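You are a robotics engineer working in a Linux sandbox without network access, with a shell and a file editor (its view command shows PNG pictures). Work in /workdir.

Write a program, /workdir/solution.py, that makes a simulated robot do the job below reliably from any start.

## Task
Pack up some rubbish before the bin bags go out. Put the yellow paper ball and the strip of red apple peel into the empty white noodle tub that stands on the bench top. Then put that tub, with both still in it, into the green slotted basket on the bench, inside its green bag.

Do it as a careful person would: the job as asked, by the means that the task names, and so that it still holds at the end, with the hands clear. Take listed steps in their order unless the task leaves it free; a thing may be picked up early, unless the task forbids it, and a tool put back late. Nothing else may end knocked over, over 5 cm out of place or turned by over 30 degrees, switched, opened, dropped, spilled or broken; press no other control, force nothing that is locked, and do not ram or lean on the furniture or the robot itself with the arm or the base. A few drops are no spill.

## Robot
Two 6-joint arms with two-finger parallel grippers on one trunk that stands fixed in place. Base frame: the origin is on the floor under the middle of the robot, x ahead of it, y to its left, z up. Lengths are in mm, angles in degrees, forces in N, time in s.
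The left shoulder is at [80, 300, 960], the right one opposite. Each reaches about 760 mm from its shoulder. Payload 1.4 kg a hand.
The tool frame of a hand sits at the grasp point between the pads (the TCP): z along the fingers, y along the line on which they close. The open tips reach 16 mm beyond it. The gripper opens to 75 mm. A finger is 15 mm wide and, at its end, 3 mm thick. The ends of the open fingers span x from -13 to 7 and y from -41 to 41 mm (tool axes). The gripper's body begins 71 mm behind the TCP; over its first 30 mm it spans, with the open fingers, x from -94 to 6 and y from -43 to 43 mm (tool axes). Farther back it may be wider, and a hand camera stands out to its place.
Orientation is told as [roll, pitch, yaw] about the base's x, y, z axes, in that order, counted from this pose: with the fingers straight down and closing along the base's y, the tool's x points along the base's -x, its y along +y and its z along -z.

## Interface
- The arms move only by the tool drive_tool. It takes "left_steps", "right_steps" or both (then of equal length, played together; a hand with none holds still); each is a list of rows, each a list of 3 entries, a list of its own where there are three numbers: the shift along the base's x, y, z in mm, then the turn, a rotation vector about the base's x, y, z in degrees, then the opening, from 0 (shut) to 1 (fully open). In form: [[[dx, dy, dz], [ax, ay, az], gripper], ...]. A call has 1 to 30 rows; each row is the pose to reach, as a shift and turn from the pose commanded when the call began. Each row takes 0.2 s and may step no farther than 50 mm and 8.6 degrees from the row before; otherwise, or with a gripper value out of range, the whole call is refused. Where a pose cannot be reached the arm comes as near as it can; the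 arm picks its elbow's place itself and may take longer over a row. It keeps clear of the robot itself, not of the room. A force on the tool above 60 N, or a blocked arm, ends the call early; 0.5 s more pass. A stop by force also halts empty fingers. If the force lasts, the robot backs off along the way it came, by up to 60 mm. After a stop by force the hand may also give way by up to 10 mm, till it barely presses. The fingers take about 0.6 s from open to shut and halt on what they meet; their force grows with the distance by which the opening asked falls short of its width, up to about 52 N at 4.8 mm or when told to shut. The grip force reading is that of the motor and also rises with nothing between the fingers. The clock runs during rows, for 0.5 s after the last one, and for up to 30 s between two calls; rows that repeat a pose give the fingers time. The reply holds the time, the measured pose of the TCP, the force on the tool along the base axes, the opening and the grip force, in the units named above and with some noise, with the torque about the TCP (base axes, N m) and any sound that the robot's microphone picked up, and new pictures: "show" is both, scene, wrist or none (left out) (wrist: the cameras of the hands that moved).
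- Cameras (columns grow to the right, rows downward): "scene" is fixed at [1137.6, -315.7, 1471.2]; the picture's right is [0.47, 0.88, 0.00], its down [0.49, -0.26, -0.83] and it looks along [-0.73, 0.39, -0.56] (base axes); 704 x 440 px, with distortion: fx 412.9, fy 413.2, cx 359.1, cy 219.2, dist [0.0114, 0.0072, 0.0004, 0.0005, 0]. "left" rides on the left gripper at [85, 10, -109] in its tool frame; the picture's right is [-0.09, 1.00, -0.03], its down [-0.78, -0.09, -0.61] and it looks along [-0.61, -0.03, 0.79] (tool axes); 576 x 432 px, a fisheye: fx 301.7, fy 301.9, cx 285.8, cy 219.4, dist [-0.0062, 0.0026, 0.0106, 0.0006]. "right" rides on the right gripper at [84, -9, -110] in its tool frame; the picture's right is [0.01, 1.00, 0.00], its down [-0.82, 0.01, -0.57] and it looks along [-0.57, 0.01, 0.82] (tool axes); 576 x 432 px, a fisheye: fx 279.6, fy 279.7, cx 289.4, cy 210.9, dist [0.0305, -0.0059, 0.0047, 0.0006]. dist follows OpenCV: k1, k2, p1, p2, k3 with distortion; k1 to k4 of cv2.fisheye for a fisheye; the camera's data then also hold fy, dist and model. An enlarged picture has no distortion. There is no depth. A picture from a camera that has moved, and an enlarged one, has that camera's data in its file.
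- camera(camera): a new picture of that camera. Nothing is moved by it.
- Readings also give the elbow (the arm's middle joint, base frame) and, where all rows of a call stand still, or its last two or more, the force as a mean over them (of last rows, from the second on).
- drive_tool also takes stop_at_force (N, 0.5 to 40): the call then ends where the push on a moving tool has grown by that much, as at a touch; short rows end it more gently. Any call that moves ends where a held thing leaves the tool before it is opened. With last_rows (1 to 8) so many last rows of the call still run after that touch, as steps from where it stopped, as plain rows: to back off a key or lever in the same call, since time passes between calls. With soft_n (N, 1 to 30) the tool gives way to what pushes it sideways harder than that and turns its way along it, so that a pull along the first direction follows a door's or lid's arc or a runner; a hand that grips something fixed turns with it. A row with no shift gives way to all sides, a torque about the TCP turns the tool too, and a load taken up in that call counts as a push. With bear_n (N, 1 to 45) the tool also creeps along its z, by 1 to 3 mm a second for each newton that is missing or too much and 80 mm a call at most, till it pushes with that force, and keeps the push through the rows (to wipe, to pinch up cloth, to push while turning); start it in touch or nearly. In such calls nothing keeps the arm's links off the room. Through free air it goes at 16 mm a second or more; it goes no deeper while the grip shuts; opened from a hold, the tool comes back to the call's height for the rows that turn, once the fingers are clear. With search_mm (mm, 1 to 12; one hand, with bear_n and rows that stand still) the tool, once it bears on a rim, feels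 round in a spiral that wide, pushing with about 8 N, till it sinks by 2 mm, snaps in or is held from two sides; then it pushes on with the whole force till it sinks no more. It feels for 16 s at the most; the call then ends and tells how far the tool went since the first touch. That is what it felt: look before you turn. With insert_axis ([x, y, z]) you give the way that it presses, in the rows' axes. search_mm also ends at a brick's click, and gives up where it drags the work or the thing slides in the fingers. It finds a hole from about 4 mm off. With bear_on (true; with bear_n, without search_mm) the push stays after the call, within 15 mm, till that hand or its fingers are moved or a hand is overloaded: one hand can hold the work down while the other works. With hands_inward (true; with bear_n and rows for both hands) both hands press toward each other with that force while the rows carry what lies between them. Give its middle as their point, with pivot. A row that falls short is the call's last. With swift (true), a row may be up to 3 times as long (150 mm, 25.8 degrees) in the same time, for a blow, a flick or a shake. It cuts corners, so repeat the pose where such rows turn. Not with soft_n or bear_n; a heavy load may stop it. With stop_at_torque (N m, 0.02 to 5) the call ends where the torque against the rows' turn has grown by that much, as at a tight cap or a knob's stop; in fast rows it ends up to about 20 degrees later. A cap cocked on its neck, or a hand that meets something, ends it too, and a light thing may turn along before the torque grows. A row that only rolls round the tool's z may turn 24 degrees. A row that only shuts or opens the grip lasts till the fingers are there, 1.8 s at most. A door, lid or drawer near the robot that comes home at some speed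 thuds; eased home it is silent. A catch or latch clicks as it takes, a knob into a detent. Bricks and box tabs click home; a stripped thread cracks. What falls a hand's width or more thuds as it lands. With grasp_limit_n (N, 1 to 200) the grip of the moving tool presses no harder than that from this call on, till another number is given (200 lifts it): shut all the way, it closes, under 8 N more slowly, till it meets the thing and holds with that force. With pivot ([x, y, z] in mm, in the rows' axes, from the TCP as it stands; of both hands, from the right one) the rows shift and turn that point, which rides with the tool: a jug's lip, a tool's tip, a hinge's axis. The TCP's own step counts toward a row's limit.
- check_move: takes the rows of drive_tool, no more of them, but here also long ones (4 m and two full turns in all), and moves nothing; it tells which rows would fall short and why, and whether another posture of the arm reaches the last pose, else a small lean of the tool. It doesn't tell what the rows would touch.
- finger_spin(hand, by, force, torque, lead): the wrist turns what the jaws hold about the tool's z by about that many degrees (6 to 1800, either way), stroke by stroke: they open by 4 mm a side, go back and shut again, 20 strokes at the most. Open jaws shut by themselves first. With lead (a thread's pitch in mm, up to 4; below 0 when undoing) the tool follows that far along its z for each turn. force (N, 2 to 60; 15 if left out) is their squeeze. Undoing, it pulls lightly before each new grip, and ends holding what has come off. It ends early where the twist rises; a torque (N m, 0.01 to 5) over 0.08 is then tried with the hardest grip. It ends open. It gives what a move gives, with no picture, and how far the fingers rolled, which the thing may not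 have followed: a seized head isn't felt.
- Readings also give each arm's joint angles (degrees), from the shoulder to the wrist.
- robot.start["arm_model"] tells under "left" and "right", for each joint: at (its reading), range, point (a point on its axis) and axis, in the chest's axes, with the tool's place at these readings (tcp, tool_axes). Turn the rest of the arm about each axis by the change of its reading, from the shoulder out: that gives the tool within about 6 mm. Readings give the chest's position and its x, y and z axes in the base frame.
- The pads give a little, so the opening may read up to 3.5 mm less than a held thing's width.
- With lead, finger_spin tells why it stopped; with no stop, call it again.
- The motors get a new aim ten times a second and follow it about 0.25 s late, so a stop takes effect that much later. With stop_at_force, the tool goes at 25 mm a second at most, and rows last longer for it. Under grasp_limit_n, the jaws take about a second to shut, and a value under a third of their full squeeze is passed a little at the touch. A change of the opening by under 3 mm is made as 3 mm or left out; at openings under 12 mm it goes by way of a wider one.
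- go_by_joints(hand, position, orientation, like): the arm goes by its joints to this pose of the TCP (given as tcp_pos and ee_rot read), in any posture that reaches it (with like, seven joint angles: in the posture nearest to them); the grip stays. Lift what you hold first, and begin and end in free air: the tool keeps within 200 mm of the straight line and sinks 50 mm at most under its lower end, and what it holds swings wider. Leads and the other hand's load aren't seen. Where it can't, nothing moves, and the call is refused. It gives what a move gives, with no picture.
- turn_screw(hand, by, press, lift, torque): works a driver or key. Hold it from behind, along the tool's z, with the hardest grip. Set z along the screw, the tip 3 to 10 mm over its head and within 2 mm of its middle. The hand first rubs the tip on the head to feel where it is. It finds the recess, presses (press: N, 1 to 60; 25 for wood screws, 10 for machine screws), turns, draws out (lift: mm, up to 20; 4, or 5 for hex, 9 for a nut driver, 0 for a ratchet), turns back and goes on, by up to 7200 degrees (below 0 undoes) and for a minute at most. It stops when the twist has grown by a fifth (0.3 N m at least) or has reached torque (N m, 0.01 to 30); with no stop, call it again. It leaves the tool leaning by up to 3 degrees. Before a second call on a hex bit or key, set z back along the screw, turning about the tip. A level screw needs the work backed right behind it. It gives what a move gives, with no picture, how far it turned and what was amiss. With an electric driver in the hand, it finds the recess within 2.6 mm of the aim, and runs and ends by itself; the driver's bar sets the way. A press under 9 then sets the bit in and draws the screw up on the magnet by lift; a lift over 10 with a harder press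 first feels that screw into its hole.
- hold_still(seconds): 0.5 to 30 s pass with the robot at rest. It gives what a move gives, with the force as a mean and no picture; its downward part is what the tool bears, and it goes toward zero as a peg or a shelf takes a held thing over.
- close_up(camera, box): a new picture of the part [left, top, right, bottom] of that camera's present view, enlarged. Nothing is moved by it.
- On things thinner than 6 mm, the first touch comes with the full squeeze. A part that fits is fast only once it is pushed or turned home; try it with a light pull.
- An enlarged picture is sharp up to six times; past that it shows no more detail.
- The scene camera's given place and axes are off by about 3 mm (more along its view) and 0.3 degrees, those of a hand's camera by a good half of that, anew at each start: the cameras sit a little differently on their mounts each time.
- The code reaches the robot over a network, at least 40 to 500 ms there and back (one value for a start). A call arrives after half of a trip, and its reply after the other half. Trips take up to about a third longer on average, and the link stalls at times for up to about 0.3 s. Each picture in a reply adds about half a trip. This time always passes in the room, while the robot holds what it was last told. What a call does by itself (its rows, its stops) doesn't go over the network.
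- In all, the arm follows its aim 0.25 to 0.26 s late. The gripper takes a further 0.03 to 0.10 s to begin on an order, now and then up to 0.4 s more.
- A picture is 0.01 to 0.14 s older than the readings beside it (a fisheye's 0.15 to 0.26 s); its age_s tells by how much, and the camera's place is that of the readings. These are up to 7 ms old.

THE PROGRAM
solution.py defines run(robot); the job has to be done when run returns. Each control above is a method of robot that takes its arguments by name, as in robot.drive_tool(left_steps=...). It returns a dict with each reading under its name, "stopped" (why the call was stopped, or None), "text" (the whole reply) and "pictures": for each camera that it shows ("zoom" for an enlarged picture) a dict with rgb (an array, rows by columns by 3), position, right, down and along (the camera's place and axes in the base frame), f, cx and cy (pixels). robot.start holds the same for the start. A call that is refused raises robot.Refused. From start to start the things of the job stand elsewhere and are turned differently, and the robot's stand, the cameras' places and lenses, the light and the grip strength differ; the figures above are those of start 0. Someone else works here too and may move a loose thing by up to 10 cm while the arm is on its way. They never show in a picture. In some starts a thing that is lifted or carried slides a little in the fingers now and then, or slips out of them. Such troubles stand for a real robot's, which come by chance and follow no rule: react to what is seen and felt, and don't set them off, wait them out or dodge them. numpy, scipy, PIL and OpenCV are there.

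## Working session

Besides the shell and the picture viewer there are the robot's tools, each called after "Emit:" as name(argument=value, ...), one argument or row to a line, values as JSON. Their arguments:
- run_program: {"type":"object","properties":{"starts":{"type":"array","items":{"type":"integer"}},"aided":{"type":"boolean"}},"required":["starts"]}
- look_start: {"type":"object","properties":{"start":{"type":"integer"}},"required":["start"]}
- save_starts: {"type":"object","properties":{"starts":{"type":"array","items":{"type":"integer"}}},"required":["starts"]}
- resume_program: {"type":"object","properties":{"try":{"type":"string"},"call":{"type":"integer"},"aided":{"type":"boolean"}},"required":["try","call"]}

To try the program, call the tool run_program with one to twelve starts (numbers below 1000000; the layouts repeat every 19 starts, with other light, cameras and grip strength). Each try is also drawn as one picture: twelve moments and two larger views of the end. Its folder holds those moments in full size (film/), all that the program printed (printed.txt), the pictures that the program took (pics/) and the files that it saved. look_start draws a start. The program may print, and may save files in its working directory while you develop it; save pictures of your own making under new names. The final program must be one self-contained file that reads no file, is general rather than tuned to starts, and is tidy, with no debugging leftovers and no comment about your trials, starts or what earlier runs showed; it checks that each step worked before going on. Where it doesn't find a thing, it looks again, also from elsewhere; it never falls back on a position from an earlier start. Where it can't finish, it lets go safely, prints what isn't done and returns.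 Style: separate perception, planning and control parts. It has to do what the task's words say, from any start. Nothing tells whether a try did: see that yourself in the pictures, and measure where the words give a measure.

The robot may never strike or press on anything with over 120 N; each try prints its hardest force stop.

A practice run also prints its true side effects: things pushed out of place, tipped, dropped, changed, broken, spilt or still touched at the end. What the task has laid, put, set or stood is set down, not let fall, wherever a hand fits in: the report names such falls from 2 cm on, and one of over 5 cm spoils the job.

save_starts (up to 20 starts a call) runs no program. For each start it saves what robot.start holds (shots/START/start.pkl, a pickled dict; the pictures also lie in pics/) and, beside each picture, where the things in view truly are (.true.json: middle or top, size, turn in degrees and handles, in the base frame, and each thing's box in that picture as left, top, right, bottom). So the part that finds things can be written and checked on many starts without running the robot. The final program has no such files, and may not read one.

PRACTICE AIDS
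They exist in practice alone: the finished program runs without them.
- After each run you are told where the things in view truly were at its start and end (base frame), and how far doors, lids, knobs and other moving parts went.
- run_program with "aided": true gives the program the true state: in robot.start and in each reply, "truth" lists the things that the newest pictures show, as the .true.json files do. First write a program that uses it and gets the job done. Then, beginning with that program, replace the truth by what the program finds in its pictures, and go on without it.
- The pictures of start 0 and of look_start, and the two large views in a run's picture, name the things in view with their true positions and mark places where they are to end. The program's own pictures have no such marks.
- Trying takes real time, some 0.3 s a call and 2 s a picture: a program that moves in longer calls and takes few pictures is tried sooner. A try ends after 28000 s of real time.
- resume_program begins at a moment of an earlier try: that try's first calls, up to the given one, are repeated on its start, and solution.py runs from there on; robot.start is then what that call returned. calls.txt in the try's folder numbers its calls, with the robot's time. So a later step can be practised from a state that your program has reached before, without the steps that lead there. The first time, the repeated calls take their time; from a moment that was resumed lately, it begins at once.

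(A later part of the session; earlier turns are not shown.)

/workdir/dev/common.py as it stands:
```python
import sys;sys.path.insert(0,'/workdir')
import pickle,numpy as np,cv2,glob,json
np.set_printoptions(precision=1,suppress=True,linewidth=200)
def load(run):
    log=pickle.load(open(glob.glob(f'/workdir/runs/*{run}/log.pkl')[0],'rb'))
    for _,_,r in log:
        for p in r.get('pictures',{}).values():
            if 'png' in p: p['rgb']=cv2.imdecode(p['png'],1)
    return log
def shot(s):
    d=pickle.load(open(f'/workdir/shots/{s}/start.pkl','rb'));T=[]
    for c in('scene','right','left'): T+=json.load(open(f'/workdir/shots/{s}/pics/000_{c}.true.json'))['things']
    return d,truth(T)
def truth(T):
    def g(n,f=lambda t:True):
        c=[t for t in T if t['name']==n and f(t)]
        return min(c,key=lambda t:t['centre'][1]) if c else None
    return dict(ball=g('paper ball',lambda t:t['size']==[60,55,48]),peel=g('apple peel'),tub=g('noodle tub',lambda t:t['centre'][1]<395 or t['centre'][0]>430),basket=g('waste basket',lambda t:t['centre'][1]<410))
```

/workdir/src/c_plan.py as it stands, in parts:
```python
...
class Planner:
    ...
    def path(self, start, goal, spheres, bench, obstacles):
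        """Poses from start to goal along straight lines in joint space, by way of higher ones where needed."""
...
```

View /workdir/start0/pics/000_scene.png

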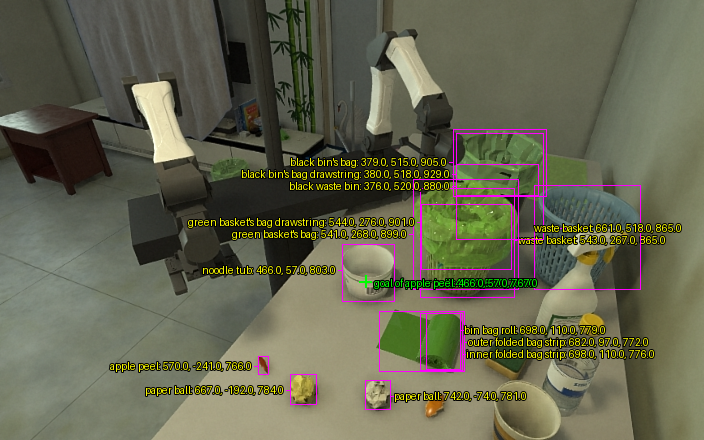

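```bash
cd /workdir && ls runs; ls runs/*005_start9 runs/*005_start9/pics | head -80; cat runs/*005_start9/out.txt | cut -c1-260 | head -90; cat dev/lit1.py dev/t1.py dev/mont.py; nproc
```

```text
002_start0
003_start0
004_start0
005_start1
005_start10
005_start11
005_start13
005_start7
005_start9
runs/005_start9:
calls.txt
film
film.png
log.pkl
out.txt
pics
printed.txt
solution.py

runs/005_start9/pics:
000_left.json
000_left.png
000_right.json
000_right.png
000_scene.json
000_scene.png
005_left.json
005_left.png
006_scene.json
006_scene.png
007_zoom.json
007_zoom.png
008_zoom.json
008_zoom.png
009_zoom.json
009_zoom.png
010_zoom.json
010_zoom.png
012_right.json
012_right.png
014_right.json
014_right.png
017_right.json
017_right.png
018_zoom.json
018_zoom.png
022_right.json
022_right.png
024_right.json
024_right.png
025_zoom.json
025_zoom.png
028_right.json
028_right.png
029_zoom.json
029_zoom.png
032_right.json
032_right.png
035_right.json
035_right.png
037_right.json
037_right.png
039_right.json
039_right.png
040_zoom.json
040_zoom.png
044_right.json
044_right.png
047_right.json
047_right.png
048_zoom.json
048_zoom.png
050_right.json
050_right.png
051_zoom.json
051_zoom.png
055_right.json
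055_right.png
057_zoom.json
057_zoom.png
060_left.json
060_left.png
062_left.json
062_left.png
064_left.json
064_left.png
067_left.json
067_left.png
069_left.json
  #1 t2.2 l n2 d[0.0, 0.0, 0.0] p[299.8, 242.3, 887.8] r[-0.3, -0.4, 0.0] F[-0.1, 0.4, 1.0] w0.0 g41.6  
  #2 t5.1 l n12 d[-21.0, 58.0, 230.0] p[279.3, 299.1, 1118.1] r[0.1, -35.1, 0.0] F[1.6, -1.6, 1.1] w0.0 g41.6  
  #3 t6.5 l n2 d[0.0, 0.0, 0.0] p[279.4, 299.3, 1118.3] r[0.2, -35.3, -0.2] F[-0.4, -1.2, -1.0] w75.0 g0.0  
   truth [('paper ball', [639.0, -202.0, 790.0], 0), ('apple peel', [526.0, -125.0, 772.0], 0), ('noodle tub', [444.0, 0.0, 809.0], 0), ('waste basket', [501.0, 271.0, 872.0], 0)]
ball 1.1831424506244357 [ 634.2 -202.8  793.2] (array([ 9.6, 68.9, 40.9, 44.4, 90. ,  0.1]), np.float64(0.0)) 0.09969615936279297
  #10 t9.8 r n10 d[215.0, 97.0, 2.0] p[614.5, -204.1, 891.4] r[0.3, -26.4, 9.3] F[-10.9, -2.4, -2.1] w75.0 g0.1  
   truth [('paper ball', [639.0, -202.0, 790.0], 0), ('apple peel', [526.0, -125.0, 772.0], 0), ('noodle tub', [444.0, 0.0, 809.0], 0), ('waste basket', [501.0, 271.0, 872.0], 0)]
  #12 t11.4 r n5 d[8.0, -3.0, -60.0] p[622.1, -204.2, 830.5] r[0.1, -25.3, 9.5] F[-14.9, -2.4, -0.2] w75.0 g0.0  
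   truth [('paper ball', [639.0, -202.0, 790.0], 0), ('apple peel', [526.0, -125.0, 772.0], 0), ('noodle tub', [444.0, 0.0, 809.0], 0), ('waste basket', [501.0, 271.0, 872.0], 0)]
  #14 t13.3 r n6 d[14.0, 1.0, -38.0] p[637.0, -203.3, 795.6] r[0.1, -26.1, 9.4] F[-10.4, -1.1, 0.6] w75.0 g0.1  
   truth [('paper ball', [639.0, -202.0, 790.0], 0), ('apple peel', [526.0, -125.0, 772.0], 0), ('noodle tub', [444.0, 0.0, 809.0], 0), ('waste basket', [501.0, 271.0, 872.0], 0)]
  #17 t16.3 r n2 d[0.0, 0.0, 0.0] p[637.9, -202.4, 795.2] r[0.4, -26.4, 9.4] F[3.0, 1.6, 1.8] w44.4 g6.2  
  #18 t18.4 r n7 d[-25.0, -3.0, 106.0] p[609.5, -206.2, 884.1] r[0.4, -24.8, 9.5] F[15.4, 2.1, 0.7] w39.1 g8.9  
   truth [('paper ball', [613.0, -206.0, 880.0], 1), ('apple peel', [526.0, -125.0, 772.0], 0), ('noodle tub', [444.0, 0.0, 809.0], 0), ('waste basket', [501.0, 271.0, 872.0], 0)]
rel 4.115489449956215 [13.7 12.3 37.2] (array([37.7, 43.2, 87.4, 21.1, 87.9, -3.8]), np.float64(0.0)) 0.19495296478271484
  #20 t21.7 r n12 d[-160.0, 217.0, 3.0] p[450.8, 8.9, 903.6] r[0.3, -28.4, 42.1] F[1.1, 0.0, 2.2] w39.1 g7.9  
   truth [('paper ball', [460.0, 6.0, 901.0], 5), ('apple peel', [526.0, -125.0, 772.0], 0), ('noodle tub', [444.0, 0.0, 809.0], 0), ('waste basket', [501.0, 271.0, 872.0], 0)]
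  #23 t24.3 r n9 d[2.0, -3.0, -97.0] p[454.5, 10.0, 809.9] r[0.2, -28.4, 42.0] F[0.4, -0.3, 0.9] w39.1 g8.1  
   truth [('paper ball', [463.0, 7.0, 808.0], 5), ('apple peel', [526.0, -125.0, 772.0], 0), ('noodle tub', [445.0, 0.0, 810.0], 1), ('waste basket', [501.0, 271.0, 872.0], 0)]
  #26 t25.6 r n2 d[0.0, 0.0, 0.0] p[454.4, 10.0, 809.5] r[0.2, -28.3, 42.0] F[-1.8, -0.6, 1.1] w53.6 g0.0  
  #27 t27.8 r n8 d[1.0, 0.0, 108.0] p[452.3, 5.8, 899.5] r[-0.2, -27.6, 42.1] F[0.1, 0.1, -2.9] w54.1 g0.0  
   truth [('paper ball', [464.0, 4.0, 794.0], 0), ('apple peel', [526.0, -125.0, 772.0], 0), ('noodle tub', [447.0, -2.0, 809.0], 0), ('waste basket', [501.0, 271.0, 872.0], 0)]
peel 1.4240629915984782 [ 522.5 -123.3  782.8] (array([19.7, 61.1, 56.4, 55.5, 97.2, 46. ]), np.float64(0.0)) 0.13606619834899902
  #29 t31.8 r n16 d[62.0, -128.0, -31.0] p[514.0, -117.9, 887.2] r[0.4, -10.1, -26.8] F[-0.3, 0.0, 0.6] w44.2 g0.1  
   truth [('paper ball', [464.0, 4.0, 794.0], 0), ('apple peel', [526.0, -125.0, 772.0], 0), ('noodle tub', [447.0, -2.0, 809.0], 0), ('waste basket', [501.0, 271.0, 872.0], 0)]
  #31 t33.5 r n5 d[2.0, -4.0, -59.0] p[517.9, -121.1, 829.8] r[0.2, -10.0, -26.9] F[0.3, 1.2, 2.0] w44.2 g0.0  
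   truth [('paper ball', [464.0, 4.0, 794.0], 0), ('apple peel', [526.0, -125.0, 772.0], 0), ('noodle tub', [447.0, -2.0, 809.0], 0), ('waste basket', [501.0, 271.0, 872.0], 0)]
  #33 t35.4 r n6 d[3.0, -2.0, -45.0] p[523.4, -123.5, 785.8] r[0.2, -10.0, -26.9] F[3.5, 1.8, 4.0] w43.9 g0.0  
   truth [('paper ball', [464.0, 4.0, 794.0], 0), ('apple peel', [526.0, -125.0, 772.0], 0), ('noodle tub', [447.0, -2.0, 809.0], 0), ('waste basket', [501.0, 271.0, 872.0], 0)]
  #36 t38.7 r n2 d[0.0, 0.0, 0.0] p[525.3, -122.7, 785.0] r[0.8, -10.2, -27.1] F[0.1, 0.0, 2.1] w13.1 g9.3  
  #37 t40.7 r n7 d[-7.0, 9.0, 114.0] p[514.8, -120.5, 882.8] r[-0.1, -10.2, -26.6] F[-7.3, -3.8, -2.4] w13.1 g9.2  
   truth [('paper ball', [464.0, 4.0, 794.0], 0), ('apple peel', [512.0, -130.0, 867.0], 1), ('noodle tub', [447.0, -2.0, 809.0], 0), ('waste basket', [501.0, 271.0, 872.0], 0)]
rel 2.2045332271559905 [-25.7  16.6  18.4] (array([ 32.8,  53.6,  71.5,  45.5,  58.2, -35.9]), np.float64(0.0)) 0.22940611839294434
  #39 t45.6 r n20 d[-95.0, 130.0, 27.0] p[420.8, 8.8, 910.3] r[20.7, -25.8, 66.3] F[7.2, 2.7, 1.5] w12.9 g7.9  
   truth [('paper ball', [464.0, 4.0, 794.0], 0), ('apple peel', [424.0, 6.0, 894.0], 25), ('noodle tub', [447.0, -2.0, 809.0], 0), ('waste basket', [501.0, 271.0, 872.0], 0)]
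  #42 t48.4 r n10 d[-3.0, -2.0, -130.0] p[416.3, 12.2, 802.3] r[22.1, -26.7, 66.5] F[-0.4, -1.2, 3.8] w12.9 g7.7  
   truth [('paper ball', [464.0, 4.0, 794.0], 0), ('apple peel', [420.0, 9.0, 788.0], 27), ('noodle tub', [447.0, -2.0, 809.0], 0), ('waste basket', [501.0, 271.0, 872.0], 0)]
  #45 t49.8 r n2 d[0.0, 0.0, 0.0] p[414.5, 13.5, 801.7] r[23.0, -27.0, 66.2] F[-3.3, -2.8, 4.0] w22.8 g0.0  
  #46 t52.1 r n9 d[4.0, -2.0, 131.0] p[417.9, 8.0, 908.5] r[21.4, -25.9, 66.3] F[-2.8, -1.5, -2.5] w23.0 g0.0  
   truth [('paper ball', [467.0, 3.0, 794.0], 0), ('apple peel', [417.0, 13.0, 775.0], 48), ('noodle tub', [447.0, -2.0, 809.0], 0), ('waste basket', [501.0, 271.0, 872.0], 0)]
  #48 t56.2 r n17 d[-109.0, -354.0, 124.0] p[313.2, -345.6, 1041.6] r[0.0, -19.9, -10.2] F[3.9, 0.3, 3.4] w23.0 g0.1  
1 19 0.022757862473179114 36.17525197525215 0.6073784828186035
-1 19 0.003961798268887649 37.184196001058986 0.6076982021331787
[-48.   43.3 334.8] (array([  2.3,  19.6,  53.8,  82.9,  80.6, -41.1]), np.float64(0.0)) 5.384035969098942
[-36.8  39.1 236.4] (array([ -0.5,  26.8,  65.4,  76. ,  75.2, -42.3]), np.float64(0.0)) 9.19311791284195
[-34.4  28.7 131.4] (array([ -4.3,  30.3,  84.5,  56.7,  69. , -45.1]), np.float64(0.0)) 14.99633320614025
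[-34.4  28.7 131.4] (array([ -4.3,  30.3,  84.5,  56.7,  69. , -45.1]), np.float64(0.0)) 14.99633320614025
  #50 t61.5 l n17 d[197.0, -251.0, -188.0] p[475.9, 48.7, 936.2] r[-6.9, -18.9, -27.8] F[-2.3, 1.0, 0.5] w45.1 g0.0  
   truth [('paper ball', [467.0, 3.0, 794.0], 0), ('apple peel', [417.0, 13.0, 775.0], 48), ('noodle tub', [447.0, -2.0, 809.0], 0), ('waste basket', [501.0, 271.0, 872.0], 0)]
  #52 t63.2 l n5 d[-1.0, 8.0, -46.0] p[471.7, 55.5, 878.9] r[-6.7, -18.5, -27.9] F[7.1, -4.7, 0.0] w45.1 g0.1  
   truth [('paper ball', [467.0, 3.0, 794.0], 0), ('apple peel', [417.0, 13.0, 775.0], 48), ('noodle tub', [447.0, -2.0, 809.0], 0), ('waste basket', [501.0, 271.0, 872.0], 0)]
  #54 t64.9 l n5 d[1.0, -6.0, -43.0] p[477.3, 52.5, 848.2] r[-6.9, -18.6, -27.7] F[-6.2, 3.3, 1.2] w45.1 g0.1  
   truth [('paper ball', [467.0, 3.0, 794.0], 0), ('apple peel', [417.0, 13.0, 775.0], 48), ('noodle tub', [447.0, -2.0, 809.0], 0), ('waste basket', [501.0, 271.0, 872.0], 0)]
  #56 t68.5 l n2 d[0.0, 0.0, 0.0] p[476.1, 51.6, 844.7] r[-7.2, -18.3, -27.5] F[-4.7, 1.3, -0.7] w4.1 g22.8  
   truth [('paper ball', [469.0, 5.0, 796.0], 2), ('apple peel', [419.0, 13.0, 777.0], 47), ('noodle tub', [450.0, 0.0, 811.0], 2), ('waste basket', [501.0, 271.0, 872.0], 0)]
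  #58 t70.4 l n6 d[2.0, -2.0, 65.0] p[476.8, 51.8, 895.6] r[-6.8, -18.3, -27.8] F[1.0, 0.3, -2.5] w4.1 g23.2  
   truth [('paper ball', [470.0, 7.0, 845.0], 2), ('apple peel', [420.0, 15.0, 826.0], 47), ('noodle tub', [451.0, 2.0, 860.0], 2), ('waste basket', [501.0, 271.0, 872.0], 0)]
  #61 t77.2 l n30 d[-25.0, 268.0, 210.0] p[451.4, 315.8, 1119.7] r[-12.3, -26.3, 48.8] F[2.0, -0.5, 3.0] w3.2 g18.0  
  #62 t78.2 l n2 d[0.0, -0.0, -22.0] p[452.3, 316.5, 1098.0] r[-9.1, -23.3, 47.5] F[1.2, -1.1, 2.2] w3.2 g17.9  
   truth [('paper ball', [497.0, 299.0, 1054.0], 7), ('apple peel', [478.0, 252.0, 1030.0], 53), ('noodle tub', [498.0, 279.0, 1068.0], 7), ('waste basket', [501.0, 271.0, 872.0], 0)]
  #65 t81.2 l n11 d[12.0, -8.0, -76.0] p[464.1, 310.5, 1022.8] r[1.3, -18.7, 43.7] F[-0.2, 0.6, 1.0] w3.2 g17.8  
   truth [('paper ball', [501.0, 299.0, 970.0], 6), ('apple peel', [478.0, 252.0, 947.0], 51), ('noodle tub', [504.0, 277.0, 982.0], 6), ('waste basket', [501.0, 271.0, 872.0], 0)]
  #68 t84.1 l n11 d[4.0, -2.0, -81.0] p[469.1, 306.6, 940.9] r[9.0, -17.7, 40.1] F[-4.5, 1.6, -0.9] w3.2 g18.1  
   truth [('paper ball', [501.0, 299.0, 883.0], 13), ('apple peel', [475.0, 255.0, 859.0], 53), ('noodle tub', [505.0, 277.0, 893.0], 13), ('waste basket', [501.0, 271.0, 872.0], 0)]
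  #71 t86.3 l n7 d[-1.0, -9.0, -35.0] p[467.9, 299.3, 899.1] r[9.0, -21.0, 40.7] F[3.1, -0.4, 0.9] w3.2 g18.0  
   truth [('paper ball', [502.0, 294.0, 842.0], 14), ('apple peel', [478.0, 251.0, 815.0], 56), ('noodle tub', [506.0, 272.0, 851.0], 14), ('waste basket', [501.0, 270.0, 872.0], 0)]
  #74 t88.3 l n2 d[0.0, 0.0, 0.0] p[468.0, 300.3, 899.1] r[9.0, -20.9, 40.8] F[-0.1, 0.4, 0.8] w14.3 g0.0  
   truth [('paper ball', [501.0, 296.0, 834.0], 13), ('apple peel', [478.0, 253.0, 806.0], 58), ('noodle tub', [503.0, 274.0, 844.0], 13), ('waste basket', [499.0, 272.0, 872.0], 0)]
  #77 t92.2 l n16 d[-17.0, 17.0, 206.0] p[452.1, 315.9, 1101.3] r[-9.2, -23.6, 47.1] F[1.2, -0.3, -3.4] w14.3 g0.1  
   truth [('paper ball', [500.0, 297.0, 823.0], 11), ('apple peel', [478.0, 253.0, 795.0], 57), ('noodle tub', [502.0, 275.0, 834.0], 11), ('waste basket', [499.0, 272.0, 872.0], 0)]
  #80 t95.0 l n10 d[-175.0, -18.0, 11.0] p[278.6, 299.6, 1120.2] r[0.0, -35.8, -0.4] F[1.4, -0.2, -0.1] w14.3 g0.0  
   truth [('paper ball', [500.0, 297.0, 823.0], 11), ('apple peel', [478.0, 253.0, 795.0], 57), ('noodle tub', [502.0, 275.0, 834.0], 11), ('waste basket', [499.0, 272.0, 872.0], 0)]
from common import *
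import solution as S,time
F={}
def rec(tag,kind,v,near,span,tr,id,yaw=None):
    c=S.find_litter(v,kind,near,span,40)
    ray=S.unit(np.array(tr)-v.pose.p)
    good=[p for p in c if np.linalg.norm(np.cross(p.middle-tr,ray))<30]
    bad=[p for p in c if not any(p is g for g in good)]
    if not good: print('MISS',tag,id)
    else:
        p=good[0];F.setdefault(tag,[]).append([p.doubt,p.length,p.breadth,p.hue,100*p.strength,100*p.lightness,100*p.alone,np.linalg.norm(p.middle-tr),0 if yaw is None else (p.heading-yaw+90)%180-90])
    if bad and bad[0].doubt<14: p=bad[0];print('false',tag,id,p.middle,np.array([p.doubt,p.length,p.breadth,p.hue,100*p.strength,100*p.lightness,100*p.alone]),round(good[0].doubt,1) if good else None)
for s in range(60):
    d,T=shot(s);v=S.View(d['pictures']['scene']);b=T['tub']['foot_top_z'][0];tr=np.array(T['tub']['centre'][:2]+[b])
    for k,K in(('ball',S.Ball),('peel',S.Peel)): rec('scene '+k,K,v,tr+[0,0,K.middle_height],480,T[k]['centre'],s,T[k]['yaw'])
for d in sorted(glob.glob('runs/00[45]*')):
    log=load(d[5:]);T=truth(log[0][2]['truth']);Z=[S.View(r['pictures']['zoom']) for n,k,r in log if n=='close_up'];W=[S.View(r['pictures']['right']) for n,k,r in log if n=='camera' and k['camera']=='right']
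    for k,K,z,ws in(('ball',S.Ball,2,(0,1,2)),('peel',S.Peel,3,(7,8,9))):
        c=np.array(T[k]['centre']);rec('zoom '+k,K,Z[z],c,100,c,d,T[k]['yaw'])
        for w in ws: rec('wrist '+k,K,W[w],c,170,c,(d,w),T[k]['yaw'])
    b=T['tub']['foot_top_z'][0];tr=np.array(T['tub']['centre'][:2]+[b]);bt=np.array(T['basket']['centre'][:2]+[b])
    t=S.TubFinder(Z[1],tr).standing(tr,30);g=Z[1].at_height(Z[1].project(t.middle),b+59.5)-[0,0,59.5]-tr
    f=S.find_bag(Z[0],bt,100);print(d,'tub z',round(t.foot[2]-b),round(t.share,2),'bias',g[:2],'bag',(f-bt-g)[:2],'fit',(S.fit_basket(Z[0],f)-bt-g)[:2])
print('doubt len br hue str light alone err head')
for k,v in F.items(): print(k,np.percentile(v,[0,50,100],axis=0).round().astype(int).tolist())
import sys;sys.path.insert(0,'.')
import solution as S,numpy as np,pickle,time
np.set_printoptions(precision=1,suppress=True)
class Rb: start=pickle.load(open('shots/0/start.pkl','rb'))
A=S.Arm(Rb,'left')
bf=np.array([543,267,760.]);foot=np.array([466,57,760.]);ob=S.Obstacles([(S.BASKET_WITH_BAG,bf),(S.TUB,foot)]);ob1=S.Obstacles(ob.solids[:1])
t=time.time();tt=S.rim_grip(1,0).inverse();way,c=A.plan.way_into_basket(bf,tt,14);print(c,time.time()-t)
for p in way: print(p.p-bf,A.kin.joints(p),np.degrees(np.arccos((p.R@tt.R)[2,2])))
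g,c=A.plan.tub_grasp(foot,1,0,40,ob1);print(g.p,c)
t=time.time();print(len(A.plan.path(g,way[0],A.shape.whole(0),760,ob1)),time.time()-t)
R=S.Arm(Rb,'right')
for f in(lambda:R.plan.ball_grasp(np.array([667,-192,784.]),ob),lambda:R.plan.peel_grasp(np.array([570,-241,766.]),-175,40,ob),lambda:R.plan.release_in_tub(foot,np.array([[-3,0,5,28.]]),62,None,ob1)):
    t=time.time();g,c=f();print(g.p,c,R.kin.joints(g),time.time()-t)
import sys,cv2,numpy as np
out,cols,w=sys.argv[1],int(sys.argv[2]),int(sys.argv[3])
ims=[]
for f in sys.argv[4:]:
    im=cv2.imread(f); h=int(w*0.75)
    s=min(w/im.shape[1],h/im.shape[0]); im=cv2.resize(im,None,fx=s,fy=s,interpolation=cv2.INTER_AREA if s<1 else cv2.INTER_CUBIC)
    im=(255*(im/255.)**0.75).astype(np.uint8)
    cv2.putText(im,f.split('/')[-1][:-4],(4,14),0,0.45,(0,255,255),1)
    ims.append(im)
H=max(i.shape[0] for i in ims)
ims=[np.pad(i,((0,H-i.shape[0]),(0,w-i.shape[1]),(0,0))) for i in ims]
while len(ims)%cols: ims.append(np.zeros_like(ims[0]))
cv2.imwrite(out,np.vstack([np.hstack(ims[i:i+cols]) for i in range(0,len(ims),cols)]))
2
```

```bash
cd /workdir && python dev/mont.py view/a.png 4 480 $(ls runs/005_start9/pics/*_right.png | tail -n +2) runs/005_start9/pics/005_left.png runs/005_start9/pics/006_scene.png && python dev/mont.py view/b.png 4 480 $(ls runs/005_start9/pics/*_left.png | tail -n +3)
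```

```text
(no output)
```

View /workdir/view/a.png

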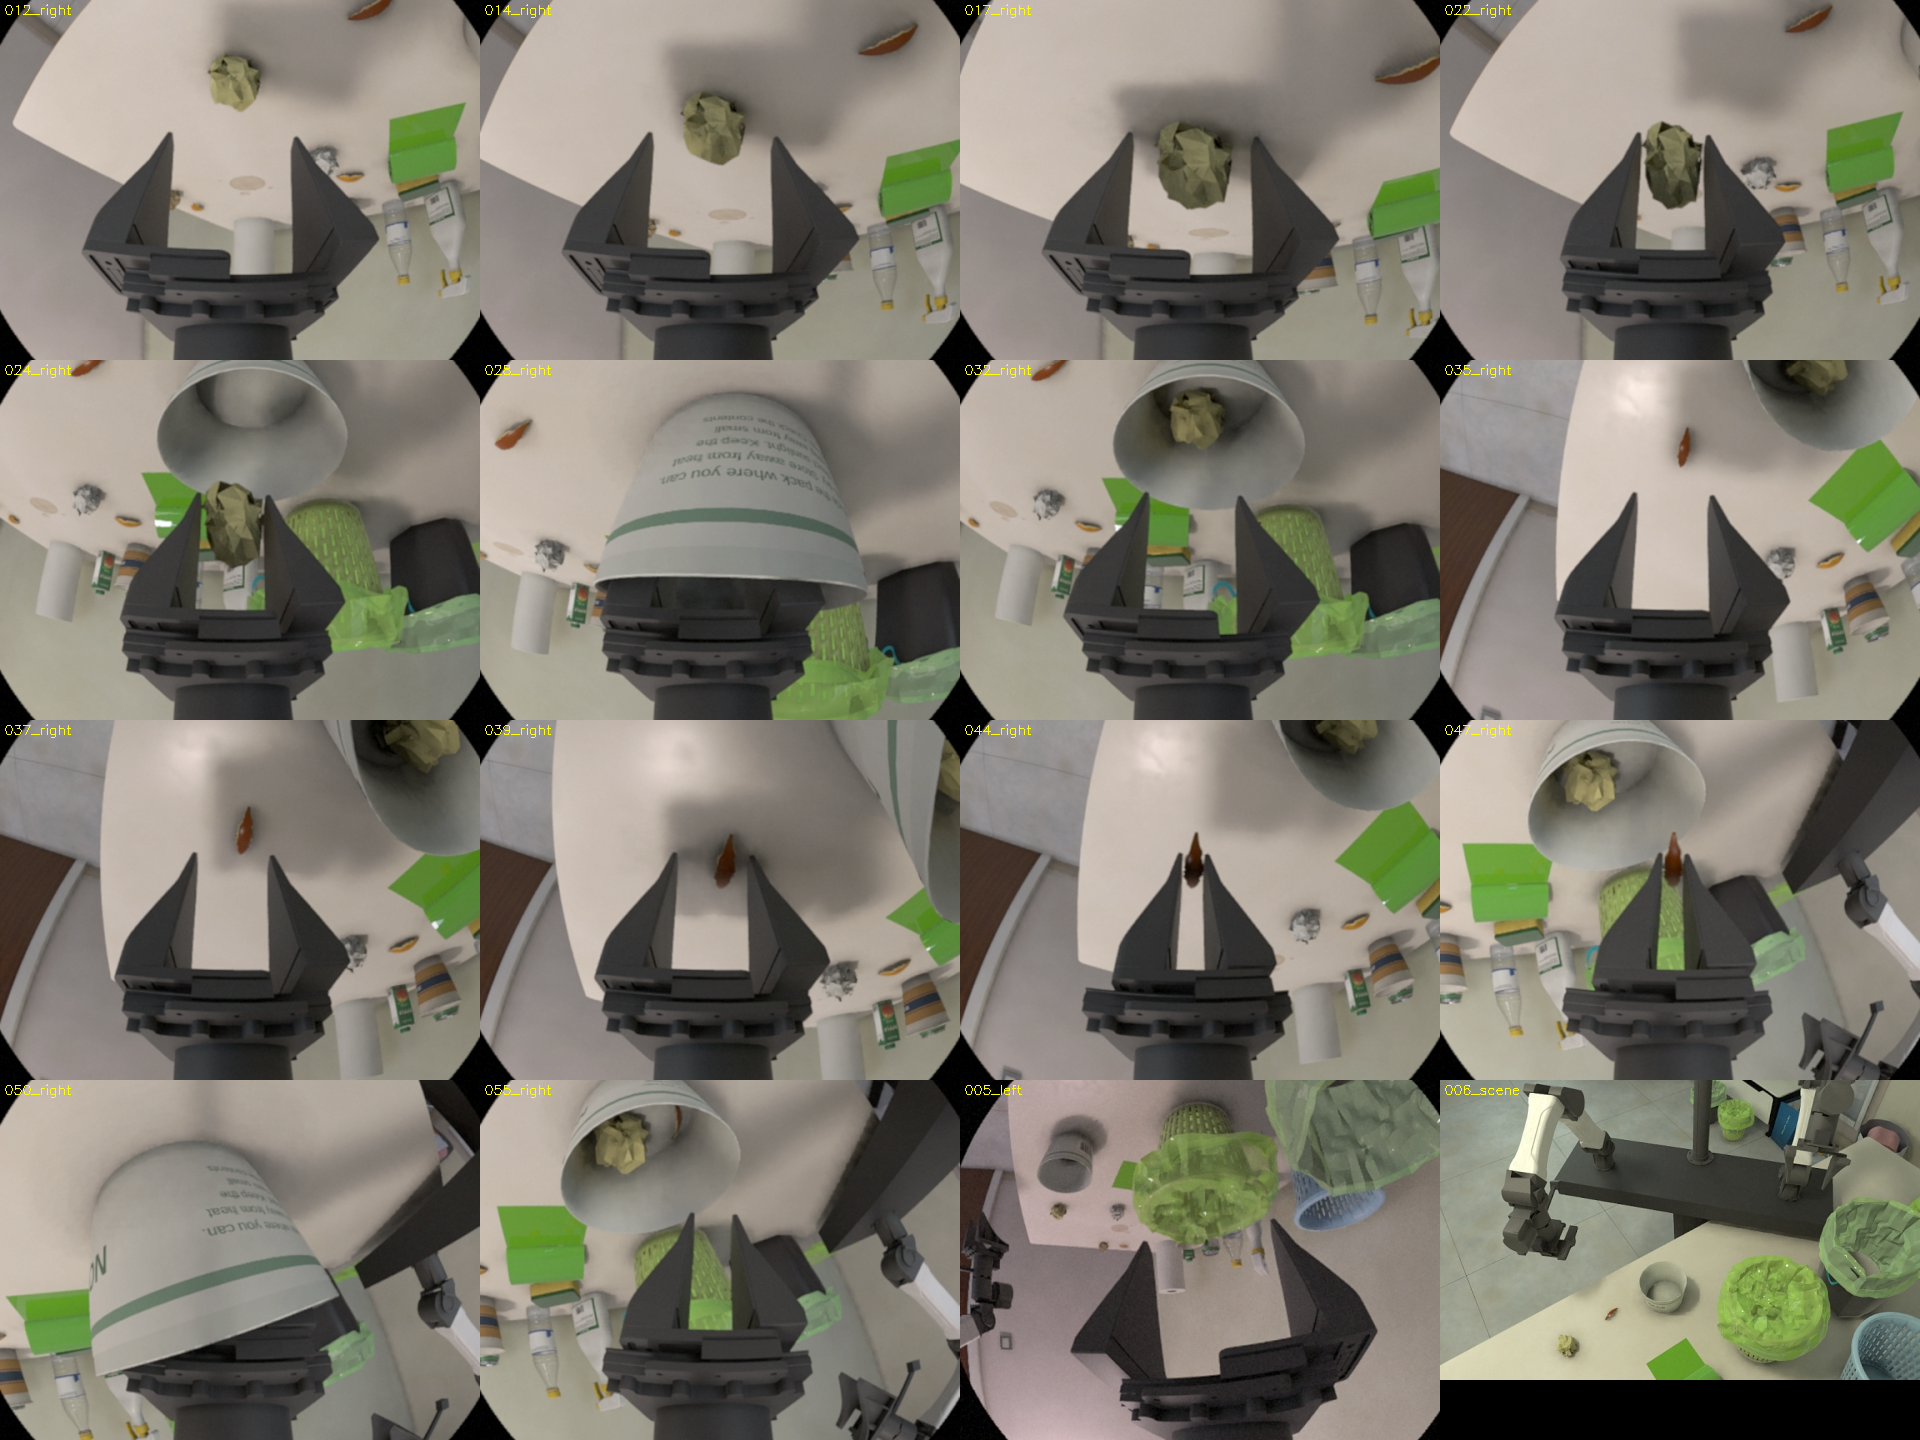

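View /workdir/view/b.png

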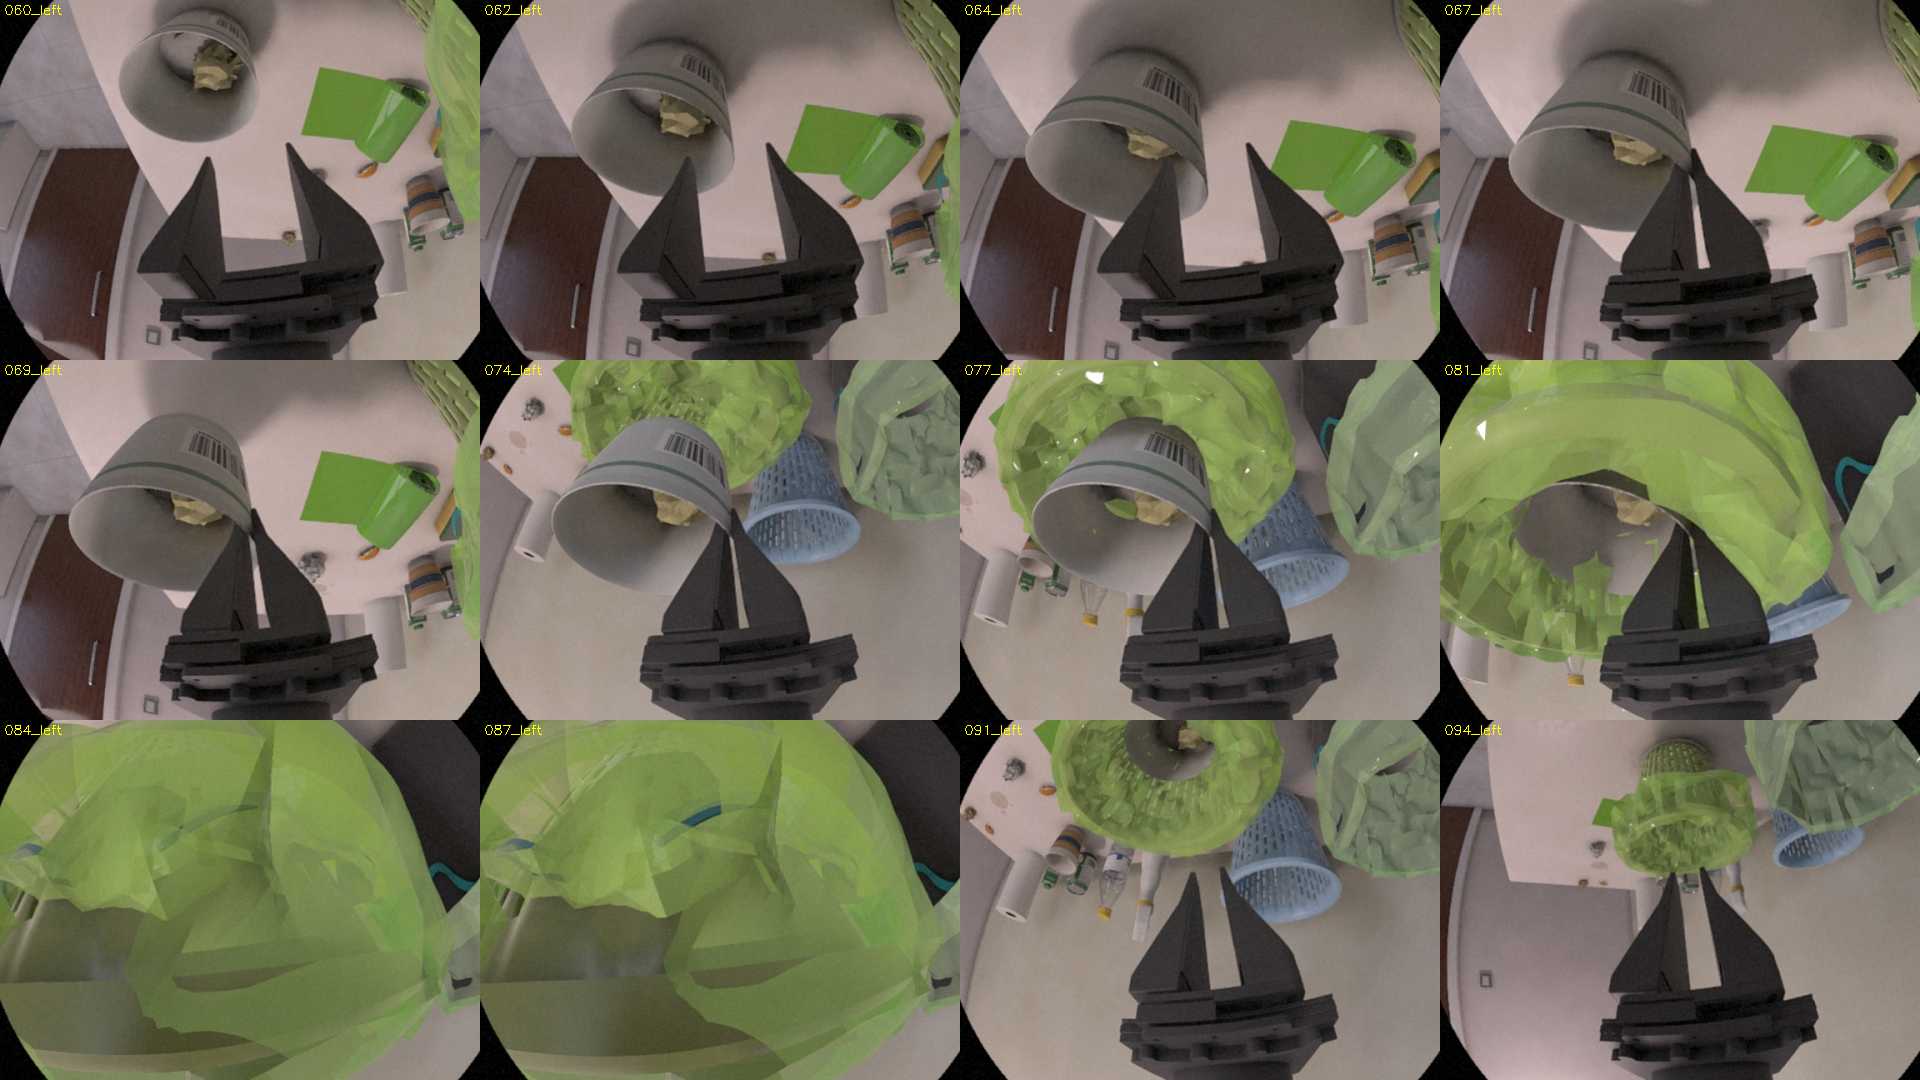

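```bash
cd /workdir && cat runs/005_start9/pics/007_zoom.json; python - <<'E'
import sys;sys.path.insert(0,'dev')
from common import *
log=load('005_start9')
for n,k,r in log[5:12]:
    print(n,{a:b for a,b in k.items() if 'steps' not in a},[(c,p['rgb'].shape) for c,p in r.get('pictures',{}).items()],list(r.keys())[:30])
print(log[20][2]['text'])
for s in range(19):
    d,T=shot(s);print(s,*[T[k]['centre'][:2] for k in('tub','ball','peel','basket')],T['peel']['yaw'],T['peel'].get('tilt'),d['left_tcp_pos'],d['right_tcp_pos'],d['pictures']['scene']['position'])
for t in json.load(open('shots/14/pics/000_scene.true.json'))['things']: print(t['name'],t['centre'],t['size'])
E
```

```text
{"position": [956.9, 173.6, 1726.7], "right": [-0.2209, 0.9753, 0.0], "down": [0.7603, 0.1722, -0.6263], "along": [-0.6108, -0.1383, -0.7796], "f": 1189.9, "cx": 98.5, "cy": -21.8, "age_s": 0.044}camera {'camera': 'scene'} [('scene', (440, 704, 3))] ['stopped', 'text', 'taken', 'truth', 'pictures']
close_up {'camera': 'scene', 'box': [310, 237, 649, 440]} [('zoom', (442, 704, 3))] ['stopped', 'text', '2.07 times; it has an f, cx and cy of its own', 'truth', 'pictures']
close_up {'camera': 'scene', 'box': [248, 257, 405, 355]} [('zoom', (442, 704, 3))] ['stopped', 'text', '4.48 times; it has an f, cx and cy of its own', 'truth', 'pictures']
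close_up {'camera': 'scene', 'box': [117, 344, 249, 426]} [('zoom', (442, 704, 3))] ['stopped', 'text', '5.32 times; it has an f, cx and cy of its own', 'truth', 'pictures']
close_up {'camera': 'scene', 'box': [189, 302, 311, 379]} [('zoom', (442, 704, 3))] ['stopped', 'text', '5.75 times; it has an f, cx and cy of its own', 'truth', 'pictures']
drive_tool {} [] ['stopped', 'text', 't', 'left_tcp_pos', 'left_ee_rot', 'left_wrist_force', 'left_wrist_torque', 'left_gripper_width', 'left_grip_force', 'left_joint angles', 'left_elbow', 'right_tcp_pos', 'right_ee_rot', 'right_wrist_force', 'right_wrist_torque', 'right_gripper_width', 'right_grip_force', 'right_joint angles', 'right_elbow', "right joints allow a turn about the tool's z of", 'chest position', 'chest axes', 'truth', 'pictures']
camera {'camera': 'right'} [('right', (432, 576, 3))] ['stopped', 'text', 'taken', 'truth', 'pictures']
t: 21.7
left_tcp_pos: [279.4, 299.4, 1118.3]
left_ee_rot: [0.2, -35.3, -0.2]
left_wrist_force: [-0.1, -1.9, -1.3]
left_wrist_torque: [-0.02, 0.02, 0.05]
left_gripper_width: 75.0
left_grip_force: 0.1
left_joint angles: [0.4, -25.2, 0.0, 95.0, 75.0, 90.4, 0.2]
left_elbow: [-32.8, 301.1, 1198.9]
right_tcp_pos: [450.8, 8.9, 903.6]
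right_ee_rot: [0.3, -28.4, 42.1]
right_wrist_force: [1.1, 0.0, 2.2]
right_wrist_torque: [-0.04, 0.04, -0.06]
right_gripper_width: 39.1
right_grip_force: 7.9
right_joint angles: [37.9, 35.6, 0.0, 77.1, 39.0, 87.8, -3.7]
right_elbow: [197.1, -193.2, 1175.0]
right joints allow a turn about the tool's z of: [120.0, -110.0]
chest position: [0.0, -0.1, 960.1]
chest axes: [[1.0, 0.0, 0.0], [0.0, 1.0, 0.0], [0.0, 0.0, 1.0]]
0 [466.0, 57.0] [667.0, -192.0] [570.0, -241.0] [543.0, 267.0] -175.0 0 [304.7, 299.3, 883.7] [397.1, -299.7, 884.3] [1137.6 -315.7 1471.2]
1 [447.0, 133.0] [624.0, -26.0] [462.0, -55.0] [550.0, 353.0] -40.0 0 [302.5, 302.3, 890.2] [392.7, -296.2, 883.9] [ 797.5 -684.6 1931.7]
2 [462.0, -33.0] [569.0, -157.0] [600.0, -316.0] [581.0, 207.0] -34.0 0 [295.7, 242.8, 887.8] [396.8, -300.9, 883.9] [ 735.7 -565.4 1676.1]
3 [428.0, 19.0] [523.0, -118.0] [553.0, -202.0] [532.0, 303.0] -54.0 0 [307.4, 297.9, 885.6] [397.5, -302.0, 884.3] [ 878.3 -472.2 1557.8]
4 [406.0, 191.0] [627.0, 28.0] [468.0, -16.0] [529.0, 376.0] 168.0 0 [306.9, 301.2, 884.6] [395.7, -301.7, 884.1] [ 731.7 -576.5 1542.3]
5 [403.0, 118.0] [574.0, -15.0] [469.0, 5.0] [510.0, 340.0] -69.0 0 [305.3, 298.6, 884.5] [395.7, -300.9, 884.1] [1022.5 -769.1 1701.3]
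6 [494.0, 68.0] [670.0, -171.0] [612.0, -99.0] [585.0, 315.0] -32.0 0 [306.8, 300.7, 885.8] [397.0, -299.3, 885.4] [ 732.2 -577.3 1579. ]
7 [484.0, -17.0] [639.0, -25.0] [598.0, -210.0] [528.0, 300.0] -144.0 0 [305.0, 297.8, 884.2] [396.7, -299.2, 884.2] [ 442.5  627.6 1687.8]
8 [473.0, 57.0] [651.0, -103.0] [456.0, -62.0] [563.0, 265.0] -52.0 0 [302.4, 301.6, 891.8] [396.3, -297.1, 884.0] [ 246.1 -439.2 1686. ]
9 [444.0, 0.0] [639.0, -202.0] [526.0, -125.0] [501.0, 271.0] 153.0 0 [299.8, 242.5, 887.8] [399.3, -299.7, 885.9] [ 956.9  173.6 1726.7]
10 [487.0, 6.0] [515.0, -164.0] [500.0, -230.0] [526.0, 230.0] 98.0 0 [304.3, 242.7, 886.8] [396.5, -297.4, 887.9] [ 426.5  559.9 1704.9]
11 [497.0, 118.0] [670.0, -35.0] [415.0, 48.0] [540.0, 350.0] -147.0 0 [306.8, 300.5, 885.3] [398.0, -298.8, 884.3] [1039.  -437.5 1450.2]
12 [407.0, 55.0] [646.0, -160.0] [422.0, -84.0] [471.0, 264.0] -147.0 0 [238.1, 462.3, 1034.2] [396.8, -301.7, 883.5] [1125.6 -148.7 1498.1]
13 [386.0, 90.0] [543.0, 4.0] [491.0, -142.0] [426.0, 361.0] 52.0 0 [485.5, 192.5, 892.5] [396.2, -302.6, 884.0] [1415.4 -259.8 1628.8]
14 [619.0, -183.0] [700.0, -309.0] [523.0, -237.0] [595.0, 167.0] -68.0 0 [388.7, 222.2, 887.2] [393.9, -300.9, 884.6] [1130.  -463.4 1504.1]
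15 [413.0, 76.0] [623.0, -141.0] [550.0, -194.0] [516.0, 285.0] -41.0 0 [305.6, 299.5, 885.1] [397.7, -300.9, 884.5] [1178.2  -35.2 1460. ]
16 [466.0, -79.0] [644.0, -186.0] [517.0, -205.0] [512.0, 257.0] -115.0 0 [305.4, 299.3, 884.5] [397.5, -297.1, 884.2] [ 849.5 -541.  2000.4]
17 [444.0, 82.0] [635.0, -83.0] [557.0, -191.0] [519.0, 284.0] 60.0 0 [305.1, 299.9, 884.6] [397.4, -298.9, 884.4] [ 997.1 -246.7 1605.5]
18 [432.0, 22.0] [535.0, -186.0] [526.0, -59.0] [512.0, 254.0] -151.0 0 [306.3, 297.8, 886.2] [398.8, -299.4, 885.6] [ 700.6 -545.4 1567.4]
paper ball [700.0, -309.0, 783.0] [60.0, 55.0, 48.0]
noodle tub [619.0, -183.0, 802.0] [124.0, 121.0, 85.0]
apple peel [523.0, -237.0, 764.0] [50.0, 15.0, 11.0]
waste basket [595.0, 167.0, 864.0] [207.0, 207.0, 210.0]Traceback (most recent call last):
  File "<stdin>", line 9, in <module>
KeyError: 'size'
```

```bash
cd /workdir && python dev/mont.py view/a.png 2 704 shots/14/pics/000_scene.png shots/33/pics/000_scene.png shots/52/pics/000_scene.png shots/16/pics/000_scene.png
```

```text
(no output)
```

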